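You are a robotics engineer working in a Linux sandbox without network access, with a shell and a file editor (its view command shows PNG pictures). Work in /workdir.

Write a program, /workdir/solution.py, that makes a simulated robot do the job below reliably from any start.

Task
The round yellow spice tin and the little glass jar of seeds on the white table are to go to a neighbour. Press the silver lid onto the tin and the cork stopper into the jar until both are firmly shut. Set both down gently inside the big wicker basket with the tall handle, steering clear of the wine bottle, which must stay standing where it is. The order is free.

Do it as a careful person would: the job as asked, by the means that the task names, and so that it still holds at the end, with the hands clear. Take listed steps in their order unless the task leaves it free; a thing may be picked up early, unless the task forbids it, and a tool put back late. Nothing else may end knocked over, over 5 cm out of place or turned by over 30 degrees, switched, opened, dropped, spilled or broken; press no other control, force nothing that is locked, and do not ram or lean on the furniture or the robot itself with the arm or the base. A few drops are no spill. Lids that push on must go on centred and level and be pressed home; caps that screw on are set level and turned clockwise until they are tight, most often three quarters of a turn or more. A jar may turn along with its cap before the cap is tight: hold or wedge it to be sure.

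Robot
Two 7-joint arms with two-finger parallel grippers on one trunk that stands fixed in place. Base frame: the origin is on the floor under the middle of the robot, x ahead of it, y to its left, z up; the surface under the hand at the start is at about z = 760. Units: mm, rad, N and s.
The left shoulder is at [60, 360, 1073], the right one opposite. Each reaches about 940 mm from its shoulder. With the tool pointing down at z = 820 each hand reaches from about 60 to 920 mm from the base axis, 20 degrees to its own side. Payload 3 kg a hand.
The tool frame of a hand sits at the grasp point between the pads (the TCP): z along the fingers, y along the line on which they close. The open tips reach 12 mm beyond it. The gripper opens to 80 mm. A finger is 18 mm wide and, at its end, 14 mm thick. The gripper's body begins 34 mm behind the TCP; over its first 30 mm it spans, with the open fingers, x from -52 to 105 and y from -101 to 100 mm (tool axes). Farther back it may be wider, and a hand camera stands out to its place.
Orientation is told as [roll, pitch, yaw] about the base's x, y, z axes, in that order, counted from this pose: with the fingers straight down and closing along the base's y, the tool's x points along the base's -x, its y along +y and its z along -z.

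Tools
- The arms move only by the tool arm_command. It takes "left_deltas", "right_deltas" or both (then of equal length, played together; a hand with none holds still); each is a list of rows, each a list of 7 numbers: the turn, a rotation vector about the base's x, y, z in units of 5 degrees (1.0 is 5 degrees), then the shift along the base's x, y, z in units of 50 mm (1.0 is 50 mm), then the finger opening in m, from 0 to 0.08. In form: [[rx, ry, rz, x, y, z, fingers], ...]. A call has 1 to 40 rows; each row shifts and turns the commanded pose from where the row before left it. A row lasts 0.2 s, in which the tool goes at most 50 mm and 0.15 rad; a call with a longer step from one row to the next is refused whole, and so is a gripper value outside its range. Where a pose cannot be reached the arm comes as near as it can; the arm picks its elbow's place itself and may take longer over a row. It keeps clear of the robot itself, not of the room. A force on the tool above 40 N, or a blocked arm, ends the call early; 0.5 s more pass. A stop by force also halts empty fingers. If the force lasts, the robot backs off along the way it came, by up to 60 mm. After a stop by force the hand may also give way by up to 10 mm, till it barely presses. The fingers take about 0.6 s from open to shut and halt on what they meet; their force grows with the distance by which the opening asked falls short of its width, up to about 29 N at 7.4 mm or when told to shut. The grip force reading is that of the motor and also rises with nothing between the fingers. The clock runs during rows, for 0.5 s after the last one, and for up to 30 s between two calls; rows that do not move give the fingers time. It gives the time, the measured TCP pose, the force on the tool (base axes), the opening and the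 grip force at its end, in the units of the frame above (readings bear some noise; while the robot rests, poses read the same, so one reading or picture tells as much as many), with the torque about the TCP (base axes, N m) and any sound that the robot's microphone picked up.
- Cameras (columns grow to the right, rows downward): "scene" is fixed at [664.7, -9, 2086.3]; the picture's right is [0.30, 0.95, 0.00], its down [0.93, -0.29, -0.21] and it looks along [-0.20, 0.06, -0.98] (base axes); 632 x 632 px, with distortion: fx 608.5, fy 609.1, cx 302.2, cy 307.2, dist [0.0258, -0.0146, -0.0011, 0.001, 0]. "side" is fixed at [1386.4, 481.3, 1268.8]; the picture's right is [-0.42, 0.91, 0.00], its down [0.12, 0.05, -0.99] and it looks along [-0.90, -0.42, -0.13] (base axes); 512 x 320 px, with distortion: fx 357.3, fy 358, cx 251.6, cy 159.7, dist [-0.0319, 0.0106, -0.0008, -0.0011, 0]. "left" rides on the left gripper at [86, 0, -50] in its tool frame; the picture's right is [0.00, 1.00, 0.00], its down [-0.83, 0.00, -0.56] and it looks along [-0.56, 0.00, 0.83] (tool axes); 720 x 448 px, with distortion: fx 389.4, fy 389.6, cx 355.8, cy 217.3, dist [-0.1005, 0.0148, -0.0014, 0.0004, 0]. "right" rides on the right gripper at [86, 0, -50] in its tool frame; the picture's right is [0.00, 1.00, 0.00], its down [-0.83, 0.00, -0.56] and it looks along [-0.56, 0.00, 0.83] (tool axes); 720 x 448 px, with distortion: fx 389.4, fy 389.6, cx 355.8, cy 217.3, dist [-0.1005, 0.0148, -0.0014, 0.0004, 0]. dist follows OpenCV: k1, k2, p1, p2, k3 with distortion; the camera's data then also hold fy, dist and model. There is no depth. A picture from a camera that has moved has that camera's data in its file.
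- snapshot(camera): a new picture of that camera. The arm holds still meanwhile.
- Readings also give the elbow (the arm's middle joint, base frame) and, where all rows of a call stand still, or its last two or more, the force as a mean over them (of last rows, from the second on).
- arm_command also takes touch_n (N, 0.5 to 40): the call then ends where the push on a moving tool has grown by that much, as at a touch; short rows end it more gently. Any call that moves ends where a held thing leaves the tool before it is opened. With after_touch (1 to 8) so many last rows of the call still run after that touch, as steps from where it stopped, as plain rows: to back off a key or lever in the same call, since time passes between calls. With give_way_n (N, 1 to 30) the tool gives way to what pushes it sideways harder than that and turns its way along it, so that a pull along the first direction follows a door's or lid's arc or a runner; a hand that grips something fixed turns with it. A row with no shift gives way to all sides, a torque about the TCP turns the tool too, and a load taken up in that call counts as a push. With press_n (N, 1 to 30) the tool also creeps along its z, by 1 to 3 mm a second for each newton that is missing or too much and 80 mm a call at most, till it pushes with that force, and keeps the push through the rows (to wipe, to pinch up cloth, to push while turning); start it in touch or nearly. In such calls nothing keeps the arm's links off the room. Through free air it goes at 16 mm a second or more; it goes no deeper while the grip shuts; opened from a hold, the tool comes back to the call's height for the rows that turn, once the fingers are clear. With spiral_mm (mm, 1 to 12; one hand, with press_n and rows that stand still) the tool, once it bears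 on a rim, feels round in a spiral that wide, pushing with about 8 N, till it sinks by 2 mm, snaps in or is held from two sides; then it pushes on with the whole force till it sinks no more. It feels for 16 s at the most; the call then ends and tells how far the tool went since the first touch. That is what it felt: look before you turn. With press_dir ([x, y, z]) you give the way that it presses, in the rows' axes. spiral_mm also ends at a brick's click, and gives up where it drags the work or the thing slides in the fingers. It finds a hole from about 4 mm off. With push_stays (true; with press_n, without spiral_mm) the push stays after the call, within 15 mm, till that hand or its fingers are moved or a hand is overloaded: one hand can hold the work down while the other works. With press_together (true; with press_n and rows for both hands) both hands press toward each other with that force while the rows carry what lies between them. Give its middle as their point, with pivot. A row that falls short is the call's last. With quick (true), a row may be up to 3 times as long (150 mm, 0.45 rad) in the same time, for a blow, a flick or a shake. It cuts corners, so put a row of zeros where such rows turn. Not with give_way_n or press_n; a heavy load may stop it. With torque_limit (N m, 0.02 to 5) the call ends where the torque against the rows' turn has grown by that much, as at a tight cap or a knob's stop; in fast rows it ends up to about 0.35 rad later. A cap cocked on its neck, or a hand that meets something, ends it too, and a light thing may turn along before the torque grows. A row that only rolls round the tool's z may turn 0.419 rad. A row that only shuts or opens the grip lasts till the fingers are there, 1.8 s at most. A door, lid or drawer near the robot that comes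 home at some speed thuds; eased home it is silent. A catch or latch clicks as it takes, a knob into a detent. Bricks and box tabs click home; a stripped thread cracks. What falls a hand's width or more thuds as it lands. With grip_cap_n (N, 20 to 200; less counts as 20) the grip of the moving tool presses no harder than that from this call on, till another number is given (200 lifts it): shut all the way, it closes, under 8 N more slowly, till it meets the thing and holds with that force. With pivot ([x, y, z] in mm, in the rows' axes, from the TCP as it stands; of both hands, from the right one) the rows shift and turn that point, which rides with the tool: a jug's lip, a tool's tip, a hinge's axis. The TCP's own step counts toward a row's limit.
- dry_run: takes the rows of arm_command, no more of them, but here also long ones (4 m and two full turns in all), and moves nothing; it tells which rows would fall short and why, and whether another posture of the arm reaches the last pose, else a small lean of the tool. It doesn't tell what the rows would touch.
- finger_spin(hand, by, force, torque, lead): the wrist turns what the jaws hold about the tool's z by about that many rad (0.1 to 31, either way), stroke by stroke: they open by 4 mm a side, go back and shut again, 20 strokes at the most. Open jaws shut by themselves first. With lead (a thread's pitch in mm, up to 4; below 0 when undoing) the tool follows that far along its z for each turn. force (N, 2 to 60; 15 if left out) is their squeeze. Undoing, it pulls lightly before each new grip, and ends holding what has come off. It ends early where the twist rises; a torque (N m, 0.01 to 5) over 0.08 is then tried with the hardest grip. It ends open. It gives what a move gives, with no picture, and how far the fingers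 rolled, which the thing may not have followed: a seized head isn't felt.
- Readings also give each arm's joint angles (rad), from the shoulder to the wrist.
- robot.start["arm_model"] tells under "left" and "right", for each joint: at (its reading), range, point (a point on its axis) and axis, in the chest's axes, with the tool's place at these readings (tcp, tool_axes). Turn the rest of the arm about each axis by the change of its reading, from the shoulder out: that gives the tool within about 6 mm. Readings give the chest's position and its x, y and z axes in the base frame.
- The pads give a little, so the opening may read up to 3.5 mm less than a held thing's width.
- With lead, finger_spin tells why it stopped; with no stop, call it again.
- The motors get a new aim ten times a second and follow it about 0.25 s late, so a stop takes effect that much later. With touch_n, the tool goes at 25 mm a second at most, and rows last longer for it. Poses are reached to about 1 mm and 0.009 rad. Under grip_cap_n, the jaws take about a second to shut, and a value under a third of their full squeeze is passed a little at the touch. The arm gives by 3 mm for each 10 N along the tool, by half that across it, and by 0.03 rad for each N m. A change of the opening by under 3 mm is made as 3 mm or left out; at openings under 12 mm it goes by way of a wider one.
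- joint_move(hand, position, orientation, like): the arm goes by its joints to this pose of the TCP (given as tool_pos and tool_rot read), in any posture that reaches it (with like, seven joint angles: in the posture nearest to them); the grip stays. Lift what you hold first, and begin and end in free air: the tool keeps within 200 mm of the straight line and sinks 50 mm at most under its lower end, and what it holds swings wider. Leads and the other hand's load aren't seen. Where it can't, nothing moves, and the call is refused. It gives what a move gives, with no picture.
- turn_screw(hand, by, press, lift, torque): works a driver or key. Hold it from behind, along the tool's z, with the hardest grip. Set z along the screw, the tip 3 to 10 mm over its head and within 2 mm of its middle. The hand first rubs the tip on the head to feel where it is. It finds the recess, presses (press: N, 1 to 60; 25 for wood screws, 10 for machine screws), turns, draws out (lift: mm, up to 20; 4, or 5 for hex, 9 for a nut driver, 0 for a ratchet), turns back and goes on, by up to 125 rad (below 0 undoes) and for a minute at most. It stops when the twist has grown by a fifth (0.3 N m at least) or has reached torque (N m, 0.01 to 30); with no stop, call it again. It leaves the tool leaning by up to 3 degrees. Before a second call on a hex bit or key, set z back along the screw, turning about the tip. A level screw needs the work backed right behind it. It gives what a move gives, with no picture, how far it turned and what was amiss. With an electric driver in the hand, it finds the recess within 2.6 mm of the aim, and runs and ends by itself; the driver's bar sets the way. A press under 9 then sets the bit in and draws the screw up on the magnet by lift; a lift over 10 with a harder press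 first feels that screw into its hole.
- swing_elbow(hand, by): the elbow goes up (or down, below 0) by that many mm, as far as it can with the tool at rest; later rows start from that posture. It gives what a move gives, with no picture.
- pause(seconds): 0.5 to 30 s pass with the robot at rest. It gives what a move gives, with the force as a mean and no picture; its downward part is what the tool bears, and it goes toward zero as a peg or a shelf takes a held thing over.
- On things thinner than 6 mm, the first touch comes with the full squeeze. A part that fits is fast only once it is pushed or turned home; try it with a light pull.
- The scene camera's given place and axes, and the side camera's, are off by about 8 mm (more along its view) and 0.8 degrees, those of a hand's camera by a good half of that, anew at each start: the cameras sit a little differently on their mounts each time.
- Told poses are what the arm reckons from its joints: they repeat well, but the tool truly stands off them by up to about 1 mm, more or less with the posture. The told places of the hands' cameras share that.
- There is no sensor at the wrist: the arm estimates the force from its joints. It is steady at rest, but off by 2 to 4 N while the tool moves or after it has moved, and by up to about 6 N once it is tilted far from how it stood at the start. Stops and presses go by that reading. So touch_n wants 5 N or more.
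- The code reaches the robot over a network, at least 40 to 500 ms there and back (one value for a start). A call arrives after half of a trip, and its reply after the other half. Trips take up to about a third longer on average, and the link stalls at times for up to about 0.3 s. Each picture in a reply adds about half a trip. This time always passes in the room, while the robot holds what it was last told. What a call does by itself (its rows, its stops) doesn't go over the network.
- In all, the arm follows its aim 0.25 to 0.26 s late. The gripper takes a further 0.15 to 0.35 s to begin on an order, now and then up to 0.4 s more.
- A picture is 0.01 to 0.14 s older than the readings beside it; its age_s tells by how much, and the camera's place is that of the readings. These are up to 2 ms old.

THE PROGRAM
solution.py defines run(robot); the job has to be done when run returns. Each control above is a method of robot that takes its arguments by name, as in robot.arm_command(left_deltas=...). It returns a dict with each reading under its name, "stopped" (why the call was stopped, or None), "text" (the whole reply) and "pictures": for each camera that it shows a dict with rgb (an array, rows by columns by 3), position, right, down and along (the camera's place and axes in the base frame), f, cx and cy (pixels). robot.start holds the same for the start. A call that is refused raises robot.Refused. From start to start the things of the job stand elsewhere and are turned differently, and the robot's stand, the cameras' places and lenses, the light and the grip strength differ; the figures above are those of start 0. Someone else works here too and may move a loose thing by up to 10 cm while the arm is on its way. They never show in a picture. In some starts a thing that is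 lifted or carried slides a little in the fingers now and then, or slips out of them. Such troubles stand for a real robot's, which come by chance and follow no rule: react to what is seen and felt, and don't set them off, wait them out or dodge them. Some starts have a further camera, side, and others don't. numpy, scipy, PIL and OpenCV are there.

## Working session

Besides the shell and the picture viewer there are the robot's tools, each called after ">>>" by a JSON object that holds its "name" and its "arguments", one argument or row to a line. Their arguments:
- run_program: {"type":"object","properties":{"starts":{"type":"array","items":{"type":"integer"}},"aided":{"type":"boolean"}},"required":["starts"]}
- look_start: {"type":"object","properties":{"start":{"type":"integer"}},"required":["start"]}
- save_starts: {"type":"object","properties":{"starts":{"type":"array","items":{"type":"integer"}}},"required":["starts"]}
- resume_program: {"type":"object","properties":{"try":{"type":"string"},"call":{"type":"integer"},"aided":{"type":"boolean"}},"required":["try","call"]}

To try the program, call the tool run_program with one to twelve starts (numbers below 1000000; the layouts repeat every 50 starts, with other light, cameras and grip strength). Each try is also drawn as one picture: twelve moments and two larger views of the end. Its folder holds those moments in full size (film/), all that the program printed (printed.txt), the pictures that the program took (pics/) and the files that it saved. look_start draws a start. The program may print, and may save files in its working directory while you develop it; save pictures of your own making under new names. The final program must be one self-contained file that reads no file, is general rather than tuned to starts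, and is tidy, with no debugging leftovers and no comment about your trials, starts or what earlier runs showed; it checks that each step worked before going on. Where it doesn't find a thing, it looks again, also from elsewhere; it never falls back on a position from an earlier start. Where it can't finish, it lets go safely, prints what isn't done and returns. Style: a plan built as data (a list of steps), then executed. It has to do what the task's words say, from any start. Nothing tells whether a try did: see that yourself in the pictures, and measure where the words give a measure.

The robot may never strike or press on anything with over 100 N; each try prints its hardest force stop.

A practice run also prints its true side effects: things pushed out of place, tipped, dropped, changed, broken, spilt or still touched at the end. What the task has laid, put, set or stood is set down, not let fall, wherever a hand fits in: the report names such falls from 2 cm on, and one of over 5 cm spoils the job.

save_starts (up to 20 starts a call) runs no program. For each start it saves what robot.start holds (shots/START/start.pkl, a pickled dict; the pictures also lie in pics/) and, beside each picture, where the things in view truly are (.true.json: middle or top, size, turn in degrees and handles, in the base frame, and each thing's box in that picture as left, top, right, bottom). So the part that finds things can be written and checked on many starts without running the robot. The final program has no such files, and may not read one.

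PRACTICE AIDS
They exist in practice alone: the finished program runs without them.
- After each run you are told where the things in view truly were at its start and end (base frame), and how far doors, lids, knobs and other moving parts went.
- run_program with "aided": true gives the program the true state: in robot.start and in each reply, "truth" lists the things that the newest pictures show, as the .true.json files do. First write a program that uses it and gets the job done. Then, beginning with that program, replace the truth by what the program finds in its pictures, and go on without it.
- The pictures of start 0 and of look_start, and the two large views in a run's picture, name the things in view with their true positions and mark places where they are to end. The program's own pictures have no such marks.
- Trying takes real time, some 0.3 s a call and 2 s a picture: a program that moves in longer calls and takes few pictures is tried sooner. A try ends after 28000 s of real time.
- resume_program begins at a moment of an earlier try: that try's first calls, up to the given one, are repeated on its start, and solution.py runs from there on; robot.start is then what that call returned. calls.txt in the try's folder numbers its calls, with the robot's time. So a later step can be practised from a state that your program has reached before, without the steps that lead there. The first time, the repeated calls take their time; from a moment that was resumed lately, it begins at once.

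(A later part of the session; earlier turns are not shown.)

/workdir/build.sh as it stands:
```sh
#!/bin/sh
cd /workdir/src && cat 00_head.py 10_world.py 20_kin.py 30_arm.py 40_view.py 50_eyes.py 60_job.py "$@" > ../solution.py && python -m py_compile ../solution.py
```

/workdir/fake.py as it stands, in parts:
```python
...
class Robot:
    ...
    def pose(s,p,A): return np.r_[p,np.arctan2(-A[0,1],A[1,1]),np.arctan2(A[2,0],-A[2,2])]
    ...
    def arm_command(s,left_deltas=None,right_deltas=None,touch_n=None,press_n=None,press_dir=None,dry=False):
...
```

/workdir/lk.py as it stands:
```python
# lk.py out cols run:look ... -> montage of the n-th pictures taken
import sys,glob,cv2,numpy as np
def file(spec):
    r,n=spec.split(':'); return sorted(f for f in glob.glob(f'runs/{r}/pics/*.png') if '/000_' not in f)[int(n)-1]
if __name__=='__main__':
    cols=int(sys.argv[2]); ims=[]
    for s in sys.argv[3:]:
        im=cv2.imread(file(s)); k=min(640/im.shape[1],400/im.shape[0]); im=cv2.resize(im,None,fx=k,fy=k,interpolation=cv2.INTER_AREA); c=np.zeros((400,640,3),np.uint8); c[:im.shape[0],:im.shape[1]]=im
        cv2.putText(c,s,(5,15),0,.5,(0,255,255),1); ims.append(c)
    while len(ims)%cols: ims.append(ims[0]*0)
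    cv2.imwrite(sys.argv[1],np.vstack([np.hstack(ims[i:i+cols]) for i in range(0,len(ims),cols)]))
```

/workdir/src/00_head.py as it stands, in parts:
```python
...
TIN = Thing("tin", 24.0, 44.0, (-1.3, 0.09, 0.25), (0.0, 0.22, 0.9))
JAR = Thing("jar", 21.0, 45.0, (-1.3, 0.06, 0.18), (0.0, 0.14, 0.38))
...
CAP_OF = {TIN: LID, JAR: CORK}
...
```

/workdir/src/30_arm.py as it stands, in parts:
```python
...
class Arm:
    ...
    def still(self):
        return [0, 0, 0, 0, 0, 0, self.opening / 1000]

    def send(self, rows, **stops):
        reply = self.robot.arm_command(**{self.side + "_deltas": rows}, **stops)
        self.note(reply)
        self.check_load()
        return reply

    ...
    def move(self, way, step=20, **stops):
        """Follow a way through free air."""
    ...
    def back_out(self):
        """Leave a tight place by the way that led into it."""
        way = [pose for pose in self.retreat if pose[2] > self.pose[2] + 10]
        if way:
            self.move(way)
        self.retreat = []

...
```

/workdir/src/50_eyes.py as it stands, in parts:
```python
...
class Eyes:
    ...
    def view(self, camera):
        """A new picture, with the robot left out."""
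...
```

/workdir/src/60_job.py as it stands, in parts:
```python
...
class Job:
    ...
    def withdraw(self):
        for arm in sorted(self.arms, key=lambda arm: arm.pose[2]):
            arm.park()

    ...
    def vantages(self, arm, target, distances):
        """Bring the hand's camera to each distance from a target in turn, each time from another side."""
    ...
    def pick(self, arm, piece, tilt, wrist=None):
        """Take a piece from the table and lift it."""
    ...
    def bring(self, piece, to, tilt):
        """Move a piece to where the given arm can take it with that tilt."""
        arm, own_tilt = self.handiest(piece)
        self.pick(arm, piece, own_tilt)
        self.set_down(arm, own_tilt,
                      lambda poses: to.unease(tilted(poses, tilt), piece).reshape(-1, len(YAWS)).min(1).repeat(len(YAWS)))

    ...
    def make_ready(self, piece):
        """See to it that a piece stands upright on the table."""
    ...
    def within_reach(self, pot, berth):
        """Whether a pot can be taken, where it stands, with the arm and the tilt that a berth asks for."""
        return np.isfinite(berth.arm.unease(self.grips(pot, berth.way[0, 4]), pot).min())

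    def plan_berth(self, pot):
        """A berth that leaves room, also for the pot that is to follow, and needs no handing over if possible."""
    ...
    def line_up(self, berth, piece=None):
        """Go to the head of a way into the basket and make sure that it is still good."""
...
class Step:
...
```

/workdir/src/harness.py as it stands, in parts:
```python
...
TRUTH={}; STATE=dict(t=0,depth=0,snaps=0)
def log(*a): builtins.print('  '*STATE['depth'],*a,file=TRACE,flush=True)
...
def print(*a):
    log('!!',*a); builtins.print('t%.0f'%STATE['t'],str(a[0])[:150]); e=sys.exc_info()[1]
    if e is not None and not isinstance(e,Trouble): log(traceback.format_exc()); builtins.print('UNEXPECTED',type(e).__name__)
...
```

```bash
cd /workdir && awk '/STAGED DROP/{f=1} f' runs/021_start25/trace.txt | grep -v "^ *JM\|JOINTS" | cut -c1-200 | sed -n 1,150p
```

```text
   !! STAGED DROP
   t171.8 l [580.8, 354.5, 940.2, -0.87, 0.0] F [1.7, 0.2, 0.6] w 0.0 27.4 load tin [ 83.   -6.8 143.4] tilt 90  
 !! set the tin down in the basket: the tin has left the fingers
 t173.8 l [638.2, 339.6, 1060.2, -0.86, -0.0] F [0.7, -1.1, -0.2] w 0.0 27.4   
 > stow tin
   > locate tin
     t179.8 l [574.4, 321.8, 1050.2, 1.39, 0.3] F [0.0, -0.4, 0.7] w 0.0 27.2   
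     LOOK 28 left want ['tin']  basket 0.74[-0.1 -0.9  0. ]1.1 tin 0.83[-0.4 -1.6  0.3]AX[-0.  1.  0.]/90 cpu 1.8
     t184.6 l [573.8, 322.0, 1229.9, 1.39, 0.3] F [0.6, -0.5, 0.1] w 0.0 27.7   
     t187.4 l [410.9, 418.8, 1230.3, -0.0, -0.0] F [1.3, 0.2, 0.7] w 0.0 27.3   
     t191.0 l [446.8, 547.4, 1094.9, -1.05, -0.01] F [2.0, -1.6, 1.1] w 0.0 27.1   
     LOOK 29 left want ['tin']  tin 0.66[-1.  14.3  0.3]AX[ 0. -1.  0.]/90 cpu 1.8
     t194.5 l [447.6, 546.8, 1230.6, -1.05, -0.01] F [0.1, -0.7, 0.2] w 0.0 27.1   
     t196.8 l [299.6, 679.7, 1280.3, 0.0, -0.0] F [1.6, -0.3, 1.3] w 0.0 26.9   
     LOOK 30 scene want ['tin']  bottle 0.82[0.4 1.9 0. ] basket 0.87[-0.2 -1.2  0. ]1.0 jar 0.93[1.9 0.5 0.5] tin 0.73[249.3 -600.5  -15. ]AX[0. 0. 1.]/90 cpu 6.4
     t208.5 r [717.2, -280.9, 1028.9, 1.05, -0.01] F [0.2, 2.1, 0.8] w 66.0 0.0   
     LOOK 31 right want ['tin']  jar 0.99[1.7 0.7 0.5] tin 0.51[236.2 -628.7   -4. ]AX[-0. -0. -1.]/90 cpu 1.0
     t213.5 r [681.4, -187.9, 985.4, -0.35, 0.0] F [-1.7, 3.4, 0.9] w 66.0 0.1   
     LOOK 32 right want ['tin']  jar 0.93[1.5 0.5 0.5] cpu 1.0
     t218.7 r [763.9, -179.8, 1048.6, -1.75, 0.3] F [1.3, 0.4, 0.6] w 66.0 0.0   
     LOOK 33 right want ['tin']  jar 0.96[1.4 0.5 0.5] tin 0.46[240.3 -616.6  -15. ]AX[ 0. -0.  1.]/90 cpu 0.8
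     t225.4 r [686.9, -332.4, 1088.0, 1.05, -0.01] F [-1.3, 2.1, 0.1] w 66.0 0.1   
     LOOK 34 right want ['tin']  jar 0.98[1.4 0.5 0.5] tin 0.60[234.7 -630.2   -4. ]AX[-0. -0. -1.]/90 cpu 0.9
     t228.3 r [686.9, -332.0, 1229.9, 1.05, -0.01] F [-0.2, 3.1, 0.7] w 66.0 0.1   
     t230.4 r [299.4, -639.5, 1280.1, 0.0, 0.0] F [-1.3, 1.5, -0.1] w 66.0 0.1   
     LOOK 35 scene want ['tin']  bottle 0.78[-0.   1.8  0. ] basket 0.81[-0.3 -1.9  0. ]1.0 jar 0.94[1.4 0.5 0.5] tin 0.73[248.8 -598.   -15. ]AX[-0. -0.  1.]/90 cpu 6.9
     t242.7 r [715.6, -279.8, 1028.9, 1.05, 0.0] F [-0.7, 3.2, 0.6] w 66.0 0.0   
     LOOK 36 right want ['tin']  jar 0.98[1.4 0.5 0.5] tin 0.54[237.8 -624.4   -4. ]AX[-0. -0. -1.]/90 cpu 0.9
     t247.7 r [682.5, -182.1, 985.4, -0.35, -0.0] F [-0.3, 1.0, 1.2] w 66.0 0.1   
     LOOK 37 right want ['tin']  jar 0.95[1.4 0.5 0.5] cpu 0.9
     t252.8 r [765.9, -178.7, 1049.6, -1.75, 0.3] F [0.7, 2.6, 1.3] w 66.0 0.1   
     LOOK 38 right want ['tin']  jar 0.97[1.4 0.5 0.5] cpu 0.9
     t259.8 r [684.3, -338.7, 1084.7, 1.06, 0.01] F [0.7, 1.6, 0.7] w 66.0 0.0   
     LOOK 39 right want ['tin']  jar 0.96[1.4 0.5 0.5] cpu 1.0
 !! set the tin down in the basket: the tin cannot be made out
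 > stow tin
   > locate tin
     t262.8 r [683.6, -339.2, 1230.4, 1.06, 0.0] F [-0.6, 1.6, 2.5] w 66.0 0.0   
     t265.7 r [300.7, -639.8, 1279.5, 0.0, 0.0] F [-1.3, 0.6, 0.9] w 66.0 0.1   
     LOOK 40 scene want ['tin']  bottle 0.81[-0.1  1.8  0. ] basket 0.85[-0.4 -2.   0. ]0.9 jar 0.93[1.4 0.5 0.5] tin 0.74[247.6 -596.2  -15. ]AX[-0. -0.  1.]/90 cpu 4.8
     t276.2 r [714.5, -277.5, 1028.3, 1.04, -0.0] F [-0.2, 0.9, -0.4] w 66.0 0.1   
     LOOK 41 right want ['tin']  jar 0.99[1.4 0.5 0.5] tin 0.51[236.6 -626.2   -4. ]AX[-0. -0. -1.]/90 cpu 0.7
     t280.6 r [681.6, -184.6, 986.4, -0.35, 0.0] F [-1.5, 2.6, 3.1] w 66.0 0.0   
     LOOK 42 right want ['tin']  jar 0.96[1.4 0.5 0.5] cpu 0.8
     t285.5 r [764.5, -178.8, 1049.3, -1.75, 0.3] F [0.3, 1.2, 0.0] w 66.0 0.1   
     LOOK 43 right want ['tin']  jar 0.93[1.3 0.5 0.5] cpu 0.8
     t292.4 r [682.6, -341.3, 1084.5, 1.05, -0.0] F [0.9, 1.2, 0.4] w 66.0 0.0   
     LOOK 44 right want ['tin']  jar 0.96[1.3 0.5 0.5] tin 0.46[234.5 -630.6   -4. ]AX[-0. -0. -1.]/90 cpu 0.9
   > roll_over tin
     > pick right tin -0.55
       t294.7 r [682.7, -341.1, 1084.6, 1.05, -0.01] F [-0.5, 2.0, 0.2] w 72.0 0.1   
       t298.0 r [757.2, -216.5, 881.9, 0.35, -0.55] F [-0.1, 4.3, 2.3] w 72.0 0.1   
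       LOOK 45 right want ['tin']  jar 0.94[1.4 0.5 0.5] cpu 0.2
       > locate tin
         t301.9 r [645.9, -216.4, 1027.9, -0.0, 0.0] F [-2.1, 1.3, 0.5] w 72.0 0.2   
         LOOK 46 right want ['tin']  tin 0.51[234.8 -621.    -4. ]AX[-0. -0. -1.]/90 cpu 0.1
         t306.1 r [753.8, -187.7, 1001.4, -1.39, 0.3] F [2.3, -0.8, 0.5] w 72.0 0.1   
         LOOK 47 right want ['tin']  jar 0.94[1.3 0.5 0.5] cpu 0.2
         t312.2 r [738.2, -315.1, 1026.6, 1.4, -0.0] F [-0.8, 1.8, 1.6] w 72.0 0.1   
         LOOK 48 right want ['tin']  jar 0.97[1.3 0.5 0.5] cpu 0.2
         t315.9 r [607.4, -207.4, 1085.6, -0.0, -0.0] F [0.4, 1.4, -0.9] w 72.0 0.0   
         LOOK 49 right want ['tin']  tin 0.61[235.1 -625.9   -4. ]AX[-0. -0. -1.]/90 bottle 0.50[-0.2  1.9  0. ] cpu 0.1
 !! set the tin down in the basket: the tin was not where it had been
 > stow tin
   > roll_over tin
     > pick right tin -0.55
       t317.0 r [607.4, -207.9, 1086.0, 0.0, -0.0] F [1.0, 1.9, -0.1] w 72.0 0.0   
       t320.0 r [757.4, -211.3, 881.7, -0.0, -0.55] F [1.4, 2.9, 0.6] w 72.0 0.2   
       LOOK 50 right want ['tin']  jar 0.96[1.3 0.5 0.5] cpu 0.2
       > locate tin
         t324.2 r [652.9, -173.9, 1027.7, -0.35, -0.0] F [-0.5, 3.1, 0.7] w 72.0 0.1   
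         LOOK 51 right want ['tin']  tin 0.55[235.9 -623.9   -4. ]AX[-0. -0. -1.]/90 cpu 0.1
         t328.2 r [717.6, -281.9, 985.7, 1.05, 0.0] F [-0.2, 2.0, -0.2] w 72.0 0.0   
         LOOK 52 right want ['tin']  jar 0.98[1.3 0.5 0.5] cpu 0.1
         t332.4 r [784.0, -231.0, 1050.0, 2.44, 0.3] F [0.3, 3.4, 0.3] w 72.0 0.0   
         LOOK 53 right want ['tin']  jar 0.96[1.3 0.5 0.5] cpu 0.2
         t338.5 r [617.0, -158.2, 1084.4, -0.35, 0.0] F [0.3, 1.9, -2.0] w 72.0 0.2   
         LOOK 54 right want ['tin']  bottle 0.68[-0.1  1.9  0. ] tin 0.64[235.4 -624.4   -4. ]AX[-0. -0. -1.]/90 cpu 0.1
 !! set the tin down in the basket: the tin was not where it had been
 > stow tin
   > roll_over tin
     > pick right tin -0.55
       t339.6 r [616.9, -158.2, 1084.7, -0.35, 0.0] F [0.3, 0.9, -1.5] w 72.0 0.2   
       t342.7 r [757.0, -210.3, 882.4, -0.35, -0.55] F [-0.4, 3.2, -1.1] w 72.0 0.1   
       LOOK 55 right want ['tin']  tin 0.45[235.5 -624.5   -4. ]AX[-0. -0. -1.]/90 cpu 0.1
       t344.1 r [757.6, -210.2, 841.2, -0.34, -0.55] F [0.4, 3.0, 1.2] w 72.0 0.0   
       LOOK 56 right want ['tin']  tin 0.50[235.8 -624.7   -4. ]AX[-0. -0. -1.]/90 cpu 0.1
       t346.7 r [757.5, -211.3, 796.8, -0.35, -0.55] F [0.0, 2.4, 2.3] w 72.0 0.1   
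       t348.5 r [757.6, -211.8, 796.7, -0.35, -0.55] F [-0.3, 3.6, 0.5] w 40.8 34.7   
       t349.6 r [757.6, -211.7, 796.7, -0.35, -0.55] F [-0.4, 3.9, 0.4] w 71.8 0.1   
 !! set the tin down in the basket: the fingers did not close on the tin
 t351.2 r [757.4, -210.9, 882.3, -0.35, -0.55] F [0.1, 3.5, 1.3] w 71.8 0.0   
 > stow tin
   > locate tin
     t355.2 r [673.7, -139.6, 1027.8, -0.7, -0.0] F [2.8, 0.6, 0.0] w 71.8 0.1   
     LOOK 57 right want ['tin']  jar 0.93[2.2 2.4 0.5] cpu 0.9
     t359.9 r [694.7, -264.1, 984.9, 0.7, 0.0] F [1.1, 2.2, -1.2] w 71.8 0.1   
     LOOK 58 right want ['tin']  jar 0.96[2.2 2.3 0.5] cpu 0.9
     t364.9 r [775.1, -239.6, 1050.1, 2.1, 0.3] F [-1.1, 3.8, -0.4] w 71.8 0.0   
     LOOK 59 right want ['tin']  jar 0.98[2.2 2.2 0.5] tin 0.46[242.5 -625.5  -12.7]AX[-0.1  1.   0. ]/90 cpu 0.8
     t371.6 r [649.4, -110.2, 1082.5, -0.71, -0.0] F [-1.4, 2.7, -0.1] w 71.8 0.1   
     LOOK 60 right want ['tin']  bottle 1.00[-0.1  1.6  0. ] jar 0.97[2.1 2.2 0.5] cpu 0.9
     t374.4 r [649.3, -110.2, 1230.3, -0.7, -0.0] F [0.5, 0.4, 0.5] w 71.8 0.0   
     t377.8 r [299.9, -640.7, 1280.3, -0.0, -0.0] F [-0.9, 1.7, 1.2] w 71.8 0.1   
     LOOK 61 scene want ['tin']  bottle 0.80[0. 2. 0.] basket 0.83[-0.4 -1.6  0. ]1.0 jar 0.94[2.1 2.1 0.5] tin 0.61[251.7 -594.9  -15. ]AX[0. 0. 1.]/90 cpu 6.6
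     t390.1 r [719.1, -274.5, 1029.1, 1.05, 0.01] F [-0.8, 2.8, 1.1] w 71.8 0.0   
     LOOK 62 right want ['tin']  jar 0.99[2.1 2.1 0.5] bottle 0.81[0.  1.9 0. ] tin 0.58[235.1 -631.2   -4. ]AX[-0.  0. -1.]/90 cpu 0.8
     t395.4 r [679.5, -190.0, 984.8, -0.35, -0.0] F [-0.5, 0.8, 0.0] w 71.8 0.0   
     LOOK 63 right want ['tin']  jar 0.95[2.  2.  0.5] cpu 0.9
     t400.3 r [763.2, -184.4, 1049.5, -1.75, 0.31] F [-0.1, 2.2, -0.4] w 71.8 0.1   
     LOOK 64 right want ['tin']  jar 0.96[2.  1.9 0.5] cpu 0.9
     t407.3 r [682.2, -346.2, 1085.4, 1.05, -0.0] F [-1.1, 2.0, -2.3] w 71.8 0.1   
     LOOK 65 right want ['tin']  jar 0.97[2.  1.9 0.5] bottle 1.00[-0.   1.7  0. ] tin 0.54[232.9 -632.2   -4. ]AX[-0.  0. -1.]/90 cpu 1.0
   > roll_over tin
     > pick right tin -0.55
       t409.3 r [682.3, -346.5, 1085.7, 1.05, -0.0] F [-1.0, 2.4, -3.0] w 71.8 0.1   
       t412.2 r [754.9, -217.9, 882.6, 0.7, -0.56] F [0.7, 2.0, 0.0] w 71.8 0.0   
       LOOK 66 right want ['tin']  tin 0.46[262.2 -605.7   -4. ]AX[-0.  0. -1.]/90 jar 0.97[2.  1.9 0.5] cpu 0.1
       t414.9 r [783.9, -192.8, 881.4, 0.34, -0.55] F [0.5, 2.8, 0.8] w 71.8 0.1   
       LOOK 67 right want ['tin']  jar 0.97[2.  1.9 0.5] cpu 0.2
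       > locate tin
         t419.5 r [680.8, -228.6, 1026.9, 0.35, 0.0] F [0.4, 1.3, 0.4] w 71.8 0.1   
         LOOK 68 right want ['tin']  jar 0.93[2.  1.8 0.5] cpu 0.2
         t424.6 r [787.6, -210.6, 1001.9, 1.74, 0.3] F [-0.6, 0.9, -1.2] w 71.8 0.0   
         LOOK 69 right want ['tin']  jar 0.99[1.9 1.8 0.5] cpu 0.1
         t428.4 r [818.7, -191.8, 1049.8, 3.15, 0.3] F [-0.9, 2.0, 0.2] w 71.8 0.0   
         LOOK 70 right want ['tin']  bottle 0.88[-0.   1.5  0. ] tin 0.58[244.4 -620.8   -4. ]AX[-0.  0. -1.]/90 cpu 0.1
         t434.4 r [624.5, -258.1, 1084.8, 0.34, 0.0] F [0.6, 2.0, 0.1] w 71.8 0.1   
         LOOK 71 right want ['tin']  jar 0.97[1.9 1.7 0.5] cpu 0.2
         t437.0 r [662.8, -244.1, 1028.2, 0.35, 0.0] F [2.1, 1.2, 1.7] w 71.8 0.0   
         LOOK 72 right want ['tin']  jar 0.97[1.9 1.7 0.5] cpu 0.9
         t442.2 r [757.1, -190.4, 1000.9, -1.04, 0.3] F [-1.4, 1.1, -0.3] w 71.8 0.0   
         LOOK 73 right want ['tin']  jar 0.94[1.9 1.7 0.5] cpu 0.8
         t449.0 r [785.3, -316.1, 1027.8, 1.75, 0.0] F [-1.4, 3.2, -0.7] w 71.8 0.0   
         LOOK 74 right want ['tin']  jar 0.96[1.8 1.6 0.5] cpu 0.9
         t453.4 r [626.5, -258.3, 1085.4, 0.34, 0.0] F [0.3, 2.5, 0.5] w 71.8 0.1   
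         LOOK 75 right want ['tin']  jar 0.97[1.8 1.6 0.5] tin 0.47[230.2 -627.2   -4. ]AX[-0.  0. -1.]/90 cpu 0.7
         t455.9 r [626.0, -257.7, 1229.9, 0.34, 0.0] F [-0.1, 0.4, -0.7] w 71.8 0.0   
         t458.8 r [300.9, -640.1, 1279.9, -0.0, 0.0] F [-0.9, -0.1, 0.7] w 71.8 0.1   
         LOOK 76 scene want ['tin']  bottle 0.79[0.1 1.6 0. ] basket 0.86[0.1 -1.5  0. ]1.0 jar 0.95[1.8 1.6 0.5] tin 0.59[242.4 -597.4   -4. ]AX[-0.  0. -1.]/90 cpu 5.2
         t469.1 r [709.5, -278.4, 1026.4, 1.05, 0.0] F [-0.3, 0.7, 0.1] w 71.8 0.1   
         LOOK 77 right want ['tin']  jar 0.99[1.8 1.6 0.5] bottle 0.76[0.1 1.6 0. ] tin 0.49[237.1 -627.3  -15. ]AX[-0.  0.  1.]/90 cpu 0.8
         t474.2 r [682.4, -185.6, 987.4, -0.35, -0.0] F [-0.8, 1.3, 1.7] w 71.8 0.0   
         LOOK 78 right want ['tin']  jar 0.92[1.8 1.5 0.5] cpu 0.8
         t479.0 r [764.0, -179.0, 1050.8, -1.75, 0.3] F [0.8, 0.6, 2.1] w 71.8 0.1   
         LOOK 79 right want ['tin']  jar 0.96[1.8 1.5 0.5] tin 0.45[245.4 -597.5  -15. ]AX[0. 0. 1.]/90 cpu 0.8
         t485.8 r [693.8, -314.0, 1086.3, 1.04, 0.0] F [0.3, 0.9, -0.4] w 71.8 0.0   
         LOOK 80 right want ['tin']  jar 0.97[1.8 1.5 0.5] bottle 0.94[0.1 1.5 0. ] tin 0.46[235.7 -626.9  -15. ]AX[0. 0. 1.]/90 cpu 0.8
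 !! set the tin down in the basket: the tin cannot be made out
 > stow tin
```

```bash
cd /workdir && awk '/> stow jar/{f=1} f' runs/021_start25/trace.txt | grep -v "^ *JM\|JOINTS" | cut -c1-200 | sed -n 1,62p
```

```text
 > stow jar
   LOOK 115 scene want ['basket']  bottle 0.82[0.3 1.6 0. ] basket 0.83[0.4 -1.1  0. ]1.0 cpu 0.1
   > plan_berth jar
   BERTH left 16.6 [[465.22, 329.61, 1060.0, 4.12, -0.03], [526.56, 393.89, 810.0, 4.12, -0.03]]
   > bring jar left -0.03
     > pick right jar 0.0
       t695.6 r [755.5, -211.0, 882.4, -0.35, -0.55] F [0.8, 3.8, 0.3] w 65.8 0.1   
       t698.1 r [760.4, -211.8, 882.2, -0.35, 0.0] F [0.4, -0.6, 0.3] w 65.8 0.0   
       LOOK 116 right want ['jar']  jar 0.97[1.5 2.1 0.5] cpu 0.9
       t700.3 r [760.7, -211.9, 841.0, -0.35, 0.0] F [0.9, 1.5, 0.1] w 65.8 0.0   
       LOOK 117 right want ['jar']  jar 0.96[1.5 2.  0.5] cpu 0.9
       t703.7 r [760.6, -212.0, 796.5, -0.35, 0.0] F [-0.4, 1.0, 0.8] w 65.8 0.1   
       t705.4 r [760.5, -212.0, 796.6, -0.35, 0.0] F [-0.5, 1.0, 0.7] w 40.8 35.5   
       LOOK 118 right want []  jar 0.99[0.3 -0.2 -0.5] cpu 0.1
       t706.8 r [760.3, -211.8, 816.8, -0.35, 0.0] F [-0.1, 1.0, -2.3] w 40.8 35.0 load jar [ 1.1 -0.7 13.8] tilt 0  
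       t708.2 r [761.5, -212.2, 882.4, -0.35, -0.0] F [0.5, 2.5, 1.2] w 40.8 35.2 load jar [ 0.6  0.1 14.4] tilt 1  
     > set_down right 0.0 
       t712.0 r [644.7, -129.4, 875.9, -0.35, 0.01] F [0.4, 1.3, 0.6] w 40.8 35.8 load jar [ 0.4 -0.8 13.9] tilt 0  
       > put right  0.0
         t713.3 r [644.7, -130.3, 825.6, -0.35, -0.01] F [-0.9, 2.5, -0.8] w 40.8 34.7 load jar [ 0.5 -0.8 13.6] tilt 1  
         t717.3 r [644.7, -129.3, 796.7, -0.35, -0.0] F [-0.6, 3.3, 0.9] w 40.8 34.9 load jar [ 0.5 -0.8 13.7] tilt 1  stopped in row 17 (right hand): the force on the tool changed by as much as was a
         t718.5 r [645.4, -131.1, 796.4, -0.35, 0.0] F [-1.5, 0.4, 1.8] w 40.8 34.7 load jar [ 0.1 -1.  13.4] tilt 0  stopped in row 3 (right hand): the force on the tool changed by as much as was ask
         t719.7 r [645.2, -129.8, 796.5, -0.35, 0.0] F [-0.6, 1.5, 0.5] w 56.8 0.1   
         t721.5 r [644.6, -130.3, 877.0, -0.35, 0.0] F [-1.0, 2.9, -0.1] w 56.8 0.1   
   > pick left jar -0.03
     t722.9 l [300.0, 680.0, 1280.0, -0.0, -0.0] F [0.7, -0.4, -0.4] w 65.4 0.1   
     t725.7 r [644.7, -130.2, 1230.0, -0.35, 0.0] F [-1.0, 2.5, 2.7] w 56.8 0.1   
     t728.7 r [300.3, -639.8, 1280.3, 0.0, -0.0] F [0.9, 0.0, 0.6] w 56.8 0.1   
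     t735.6 l [644.2, -132.1, 881.5, -2.79, -0.03] F [0.6, -1.2, 0.7] w 65.4 0.1   
     LOOK 119 left want ['jar']  jar 0.98[2.2 -0.   0.5] cpu 0.1
     t737.0 l [647.1, -129.7, 841.2, -2.79, -0.03] F [1.2, -1.5, 0.7] w 65.4 0.0   
     LOOK 120 left want ['jar']  jar 0.95[2.2 0.  0.5] cpu 0.1
     t739.5 l [646.2, -130.0, 797.0, -2.79, -0.03] F [1.1, -1.0, 0.5] w 65.4 0.1   
     t741.3 l [646.2, -129.8, 796.8, -2.79, -0.03] F [1.0, -0.8, 0.5] w 41.8 34.8   
     LOOK 121 left want []  jar 0.86[2.1  0.3 -0.5] cpu 0.1
     t742.6 l [646.5, -129.4, 816.7, -2.79, -0.03] F [0.4, -0.9, -0.3] w 41.8 35.1 load jar [-1.3 -0.  13.7] tilt 0  
     t744.0 l [645.7, -130.5, 882.2, -2.79, -0.03] F [0.9, -0.3, -0.1] w 41.8 35.2 load jar [-1.4 -0.  14.2] tilt 0  
   > line_up 
     t749.1 l [465.1, 329.7, 1060.1, -2.16, -0.03] F [0.4, -1.8, 1.0] w 41.8 34.6 load jar [-1.6  0.1 14.2] tilt 0  
     t750.9 l [465.5, 329.3, 1060.3, -2.16, -0.03] F [0.6, -1.3, 0.2] w 41.8 34.8 load jar [-1.5 -0.6 14.3] tilt 0  
     t752.5 l [464.9, 329.5, 1059.9, -2.16, -0.03] F [0.6, -0.7, -0.3] w 41.8 34.8 load jar [-1.4  0.1 13.9] tilt 0  
     LOOK 122 scene want ['basket']  bottle 0.79[0.3 1.5 0. ] basket 0.79[0.6 -1.1  0. ]1.0 cpu 0.7
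     FOLLOW [[23.7 17.9 17.7]] [0.12] now [0.59, -0.47, -0.49, 2.52, -0.22, 1.06, -1.91] end [0.52, 0.36, -0.52, 2.46, 0.5, 0.42, -2.6]
   > put left  13.0
     t756.6 l [524.6, 385.0, 849.9, -2.16, -0.02] F [-1.0, -5.2, 25.7] w 40.8 31.6 load jar [-1.5 -0.8  8.9] tilt 7  
     t757.7 l [524.9, 385.2, 850.3, -2.16, -0.02] F [0.9, -2.4, 3.5] w 40.7 31.9 load jar [-1.3 -0.1  9.3] tilt 7  stopped in row 2 (left hand): the force on the tool changed by as much as was asked; 
     t758.7 l [525.1, 385.1, 850.3, -2.16, -0.02] F [1.1, -2.1, 1.3] w 40.7 31.3 load jar [-1.3 -0.4  9.3] tilt 7  stopped in row 2 (left hand): the force on the tool changed by as much as was asked; 
     > has_slid left
       LOOK 123 left want []  jar 0.72[-0.1 -4.2 -5. ] cpu 0.1
     = True
     t759.9 l [525.1, 385.1, 850.3, -2.16, -0.02] F [1.4, -1.9, 0.3] w 56.8 0.0   
     t760.6 l [519.4, 382.6, 854.8, -2.16, -0.02] F [2.1, -1.1, -0.4] w 56.8 0.2   
   LOOK 124 left want []  cpu 0.2
 !! set the jar down in the basket: the jar is not seen standing where it was set down
 t764.0 l [465.8, 330.8, 1059.4, -2.15, -0.03] F [0.5, 0.0, -0.5] w 56.8 0.0   
 > stow jar
   > locate jar
     t772.0 l [544.0, 276.8, 1042.2, -4.55, -0.01] F [0.6, -0.9, 2.0] w 56.8 0.0   
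     LOOK 125 left want ['jar']  basket 0.62[0.6 -0.1  0. ]1.0 cpu 1.7
     t776.7 l [543.9, 277.0, 1229.3, -4.55, -0.01] F [-0.3, -0.4, -0.1] w 56.8 0.1   
     t780.1 l [415.0, 385.1, 1229.7, -6.28, -0.0] F [1.8, -0.8, -0.1] w 56.8 0.0   
     t782.7 l [473.8, 366.3, 1131.5, -5.94, 0.3] F [-0.4, 0.2, 0.1] w 56.8 0.0   
```

```bash
cd /workdir && python lk.py v/a.png 2 021_start25:28 021_start25:29 021_start25:30 021_start25:34 && python - <<'E'
import cv2
from lk import file
im=cv2.imread('v/a.png'); s=cv2.imread(file('021_start25:30')); 
import json; print(json.load(open(file('021_start25:30')[:-4]+'.json')).keys())
im[400:,:640]=cv2.resize(s[330:530,340:660-28].copy(),(640,400),interpolation=cv2.INTER_CUBIC); cv2.imwrite('v/a.png',im)
E
```

```text
dict_keys(['position', 'right', 'down', 'along', 'f', 'cx', 'cy', 'fy', 'dist', 'model', 'age_s'])
```

View /workdir/v/a.png

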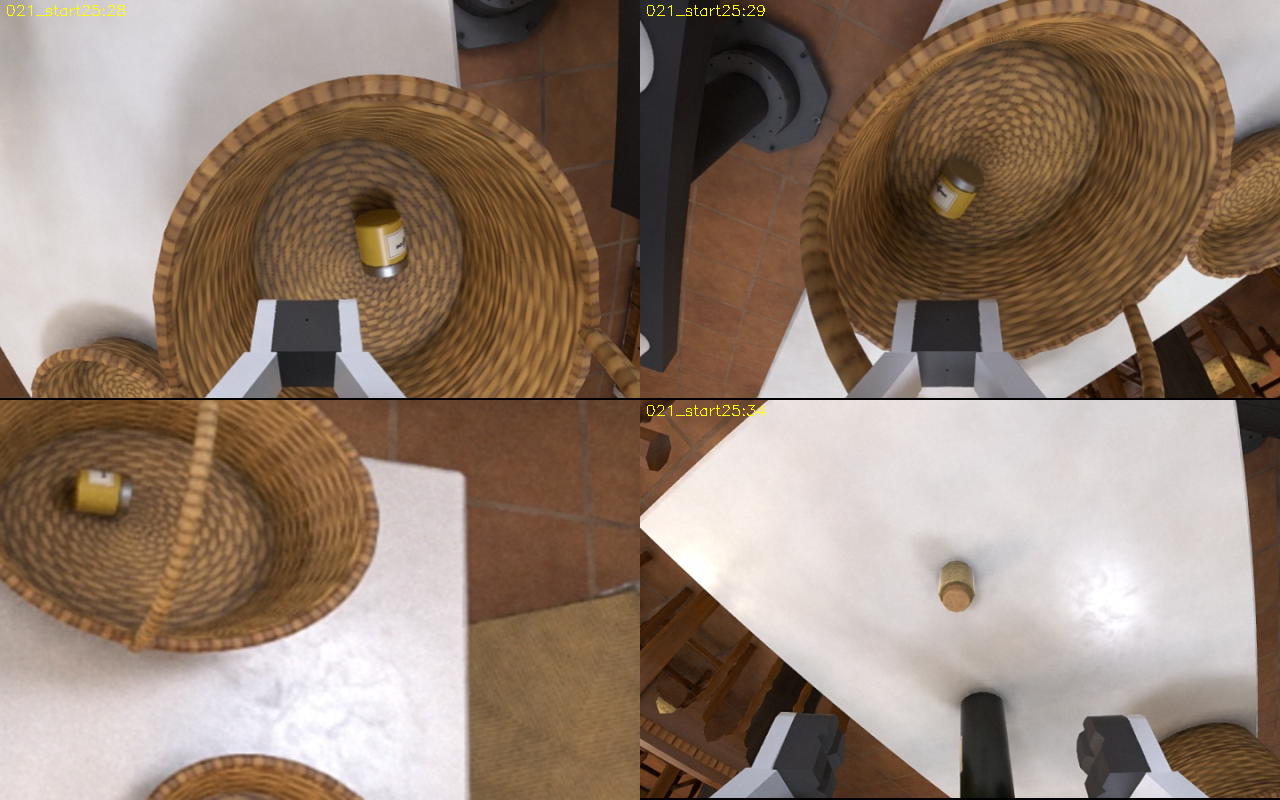

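```bash
cd /workdir && cat > src/collect.py <<'E'

# ================================================================ data collection (development only)
RNG=np.random.default_rng(); SHOTS=[]; AXIS={}
def keep(j,cam,piece):
    v=j.eyes.view(cam); w=j.world; T={}
    for p in CAP_OF:
        if p in TRUTH: T[p.name]=dict(TRUTH[p],cap=TRUTH.get(CAP_OF[p],{}).get('centre'))
    SHOTS.append(dict(cam=cam,piece=piece.name,picture=dict(v.picture),open=np.packbits(v.open),mounts=j.eyes.mounts.copy(),doubt=j.eyes.doubt.copy(),
        foot={t.name:f for t,f in w.foot.items()},frame={t.name:f for t,f in w.frame.items()},truth=T,pose=[a.pose.copy() for a in j.arms]))
    pickle.dump(SHOTS,open('shots.pkl','wb')); log('KEEP',cam,T[piece.name])
def collect(j,pot):
    j.make_ready(pot); berth=j.plan_berth(pot); arm,tilt=berth.arm,berth.way[0,4]
    if not j.within_reach(pot,berth): j.bring(pot,arm,tilt)
    j.pick(arm,pot,tilt,wrist=berth.joints[6]); j.line_up(berth); tail=berth.way; arm.retreat=tail[-2::-1]; u=RNG.uniform(.1,1)
    arm.move([tail[1],tail[1]+(1-u)*(tail[2]-tail[1])] if u<.8 else [.2*tail[0]+.8*tail[1]]); k=RNG.uniform(-.25,.25,2)
    j.eyes.robot.arm_command(**{arm.side+'_deltas':[[0,0,0,*k,0,.055],[0,0,0,*k,0,.055],[0,0,0,*(-2*k),0,.055]]})
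    try: arm.send([arm.still()]*3)
    except Trouble: pass
    arm.back_out(); keep(j,arm.side,pot)
    for a in j.arms:
        for _ in j.vantages(a,lambda: np.array(TRUTH[pot]['centre'])+RNG.normal(0,25,3)*[1,1,0],(350,420,480)): keep(j,a.side,pot)
    j.withdraw(); keep(j,'scene',pot); j.world.foot.pop(pot,None); j.stowed.add(pot)
PLAN=PLAN[:3]+[Step('collect',collect,p,3) for p in RNG.permutation([TIN,JAR])]
E
./build.sh harness.py collect.py
```

```text
(no output)
```

>>> {"name": "run_program", "arguments": {
  "starts": [28],
  "aided": true
}}

```text
start 28: the program ran to its end; ended at 247 s after 148 calls; force stops 0; side effects: seed jar was dropped, not set down; saffron tin was dropped, not set down; tomato seed jar was let fall 7 cm into its place; picture: runs/022_start28/film.png
truly, at the start (base frame, mm): saffron tin middle [553.0, -83.0, 782.0], turned 10.0 degrees; market basket middle [589.0, 222.0, 940.0], turned -6.0 degrees; tomato seed jar middle [642.0, -116.0, 782.0], turned -172.0 degrees; wine bottle middle [850.0, -20.0, 911.0], turned 90.0 degrees
truly, at the end (base frame, mm): saffron tin middle [595.0, 146.0, 797.0], turned 163.0 degrees; market basket middle [589.0, 222.0, 940.0], turned -6.0 degrees; tomato seed jar middle [534.0, 243.0, 795.0], turned -163.0 degrees; wine bottle middle [850.0, -20.0, 911.0], turned 90.0 degrees
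t246 Both are shut and stand in the basket.
```

>>> {"name": "run_program", "arguments": {
  "starts": [77,80,81,82,84,86,51,58,61,64],
  "aided": true
}}

```text
start 77: the program ran to its end; ended at 325 s after 171 calls; force stops 0; side effects: saffron tin was dropped, not set down; saffron tin was let fall 7 cm into its place; picture: runs/023_start77/film.png
truly, at the start (base frame, mm): saffron tin middle [437.0, -141.0, 782.0], turned -53.0 degrees; market basket middle [574.0, 181.0, 940.0], turned 92.0 degrees; tomato seed jar middle [723.0, -79.0, 782.0], turned 110.0 degrees; wine bottle middle [850.0, -70.0, 911.0], turned 90.0 degrees
truly, at the end (base frame, mm): saffron tin middle [574.0, 148.0, 795.0], turned -5.0 degrees; market basket middle [574.0, 181.0, 940.0], turned 92.0 degrees; tomato seed jar middle [566.0, 159.0, 851.0], turned 157.0 degrees; wine bottle middle [850.0, -70.0, 911.0], turned 90.0 degrees
t96 press the cork into the jar: the cork has left the fingers
t324 Both are shut and stand in the basket.

start 80: the program ran to its end; ended at 255 s after 141 calls; force stops 0; side effects: seed jar was dropped, not set down; saffron tin was dropped, not set down; tomato seed jar was let fall 5 cm into its place; picture: runs/023_start80/film.png
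truly, at the start (base frame, mm): saffron tin middle [481.0, -342.0, 782.0], turned 118.0 degrees; market basket middle [546.0, 471.0, 940.0], turned 93.0 degrees; tomato seed jar middle [507.0, -164.0, 782.0], turned 117.0 degrees; wine bottle middle [850.0, -20.0, 911.0], turned 90.0 degrees
truly, at the end (base frame, mm): saffron tin middle [569.0, 523.0, 797.0], turned -125.0 degrees; market basket middle [546.0, 471.0, 940.0], turned 93.0 degrees; tomato seed jar middle [585.0, 397.0, 795.0], turned -169.0 degrees; wine bottle middle [850.0, -20.0, 911.0], turned 90.0 degrees
t255 Both are shut and stand in the basket.

start 81: the program ran to its end; ended at 404 s after 183 calls; force stops 0; side effects: seed jar was dropped, not set down; saffron tin was dropped, not set down; saffron tin was let fall 7 cm into its place; picture: runs/023_start81/film.png
truly, at the start (base frame, mm): saffron tin middle [603.0, -111.0, 782.0], turned -61.0 degrees; market basket middle [512.0, 511.0, 940.0], turned -76.0 degrees; tomato seed jar middle [440.0, 28.0, 782.0], turned -72.0 degrees; wine bottle middle [800.0, 30.0, 911.0], turned 90.0 degrees
truly, at the end (base frame, mm): saffron tin middle [506.0, 419.0, 795.0], turned -94.0 degrees; market basket middle [512.0, 511.0, 940.0], turned -76.0 degrees; tomato seed jar middle [567.0, 479.0, 794.0], turned 134.0 degrees; wine bottle middle [800.0, 30.0, 911.0], turned 90.0 degrees
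t158 collect: the way into the basket is not clear
t219 collect: the way into the basket is not clear
t403 Both are shut and stand in the basket.

start 82: the program ran to its end; ended at 256 s after 146 calls; force stops 0; side effects: seed jar was dropped, not set down; saffron tin was dropped, not set down; saffron tin was let fall 9 cm into its place; tomato seed jar was let fall 8 cm into its place; picture: runs/023_start82/film.png
truly, at the start (base frame, mm): saffron tin middle [725.0, -140.0, 782.0], turned 86.0 degrees; market basket middle [569.0, 218.0, 940.0], turned 178.0 degrees; tomato seed jar middle [740.0, -346.0, 782.0], turned -23.0 degrees; wine bottle middle [850.0, -70.0, 911.0], turned 90.0 degrees
truly, at the end (base frame, mm): saffron tin middle [439.0, 251.0, 846.0], turned 71.0 degrees; market basket middle [568.0, 218.0, 940.0], turned 178.0 degrees; tomato seed jar middle [475.0, 241.0, 795.0], turned 31.0 degrees; wine bottle middle [850.0, -70.0, 911.0], turned 90.0 degrees
t256 Both are shut and stand in the basket.

start 84: the program ran to its end; ended at 436 s after 215 calls; force stops 0; side effects: seed jar stopper tipped; saffron tin was dropped, not set down; saffron tin was let fall 9 cm into its place; picture: runs/023_start84/film.png
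truly, at the start (base frame, mm): saffron tin middle [689.0, -109.0, 782.0], turned 178.0 degrees; market basket middle [540.0, 260.0, 940.0], turned 125.0 degrees; tomato seed jar middle [516.0, -148.0, 782.0], turned 10.0 degrees; wine bottle middle [800.0, -20.0, 911.0], turned 90.0 degrees
truly, at the end (base frame, mm): saffron tin middle [580.0, 169.0, 795.0], turned -49.0 degrees; market basket middle [540.0, 260.0, 940.0], turned 125.0 degrees; tomato seed jar middle [530.0, 374.0, 794.0], turned -81.0 degrees; wine bottle middle [800.0, -20.0, 911.0], turned 90.0 degrees
t232 collect: the jar has left the fingers
t308 collect: the jar is nowhere to be seen
t436 collect: the jar is nowhere to be seen
t436 Not done: collect

start 86: the program ran to its end; ended at 249 s after 170 calls; force stops 0; side effects: seed jar was dropped, not set down; saffron tin was dropped, not set down; tomato seed jar was let fall 7 cm into its place; picture: runs/023_start86/film.png
truly, at the start (base frame, mm): saffron tin middle [412.0, -274.0, 782.0], turned 17.0 degrees; market basket middle [516.0, 295.0, 940.0], turned -76.0 degrees; tomato seed jar middle [582.0, -255.0, 782.0], turned 39.0 degrees; wine bottle middle [800.0, 30.0, 911.0], turned 90.0 degrees
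truly, at the end (base frame, mm): saffron tin middle [591.0, 218.0, 797.0], turned 136.0 degrees; market basket middle [516.0, 295.0, 940.0], turned -76.0 degrees; tomato seed jar middle [515.0, 264.0, 795.0], turned 91.0 degrees; wine bottle middle [800.0, 30.0, 911.0], turned 90.0 degrees
t77 press the cork into the jar: the cork is no longer over the jar
t248 Both are shut and stand in the basket.

start 51: the program ran to its end; ended at 221 s after 153 calls; force stops 0; side effects: seed jar was dropped, not set down; saffron tin was dropped, not set down; saffron tin was let fall 4 cm into its place; tomato seed jar was let fall 9 cm into its place; picture: runs/023_start51/film.png
truly, at the start (base frame, mm): saffron tin middle [606.0, -312.0, 782.0], turned -175.0 degrees; market basket middle [518.0, 179.0, 940.0], turned 92.0 degrees; tomato seed jar middle [677.0, -121.0, 782.0], turned -96.0 degrees; wine bottle middle [800.0, -20.0, 911.0], turned 90.0 degrees
truly, at the end (base frame, mm): saffron tin middle [510.0, 183.0, 797.0], turned -166.0 degrees; market basket middle [518.0, 179.0, 940.0], turned 92.0 degrees; tomato seed jar middle [521.0, 128.0, 795.0], turned -56.0 degrees; wine bottle middle [800.0, -20.0, 911.0], turned 90.0 degrees
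t221 Both are shut and stand in the basket.

start 58: the program ran to its end; ended at 254 s after 134 calls; force stops 0; side effects: saffron tin is still touched; seed jar was dropped, not set down; tomato seed jar was let fall 6 cm into its place; picture: runs/023_start58/film.png
truly, at the start (base frame, mm): saffron tin middle [418.0, -67.0, 782.0], turned -99.0 degrees; market basket middle [484.0, 195.0, 940.0], turned -97.0 degrees; tomato seed jar middle [668.0, -317.0, 782.0], turned -46.0 degrees; wine bottle middle [750.0, -20.0, 911.0], turned 90.0 degrees
truly, at the end (base frame, mm): saffron tin middle [298.0, -640.0, 1266.0], turned -164.0 degrees; market basket middle [484.0, 195.0, 940.0], turned -97.0 degrees; tomato seed jar middle [469.0, 157.0, 795.0], turned 20.0 degrees; wine bottle middle [750.0, -20.0, 911.0], turned 90.0 degrees; tin lid middle [306.0, -640.0, 1293.0], turned -44.0 degrees
t247 Both are shut and stand in the basket.

start 61: the program ran to its end; ended at 209 s after 143 calls; force stops 0; side effects: seed jar was dropped, not set down; picture: runs/023_start61/film.png
truly, at the start (base frame, mm): saffron tin middle [486.0, -64.0, 782.0], turned -42.0 degrees; market basket middle [472.0, 340.0, 940.0], turned 87.0 degrees; tomato seed jar middle [670.0, -262.0, 782.0], turned 159.0 degrees; wine bottle middle [750.0, -20.0, 911.0], turned 90.0 degrees
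truly, at the end (base frame, mm): saffron tin middle [479.0, 394.0, 797.0], turned 48.0 degrees; market basket middle [472.0, 340.0, 940.0], turned 87.0 degrees; tomato seed jar middle [569.0, 317.0, 794.0], turned 159.0 degrees; wine bottle middle [750.0, -20.0, 911.0], turned 90.0 degrees
t209 Both are shut and stand in the basket.

start 64: the program ran to its end; ended at 222 s after 155 calls; force stops 0; side effects: saffron tin was dropped, not set down; seed jar was dropped, not set down; saffron tin was let fall 8 cm into its place; tomato seed jar was let fall 10 cm into its place; picture: runs/023_start64/film.png
truly, at the start (base frame, mm): saffron tin middle [586.0, -186.0, 782.0], turned 78.0 degrees; market basket middle [565.0, 96.0, 940.0], turned -94.0 degrees; tomato seed jar middle [729.0, -360.0, 782.0], turned 56.0 degrees; wine bottle middle [850.0, -70.0, 911.0], turned 90.0 degrees
truly, at the end (base frame, mm): saffron tin middle [573.0, 28.0, 795.0], turned 88.0 degrees; market basket middle [565.0, 96.0, 940.0], turned -94.0 degrees; tomato seed jar middle [574.0, 75.0, 795.0], turned 111.0 degrees; wine bottle middle [850.0, -70.0, 911.0], turned 90.0 degrees
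t222 Both are shut and stand in the basket.
```

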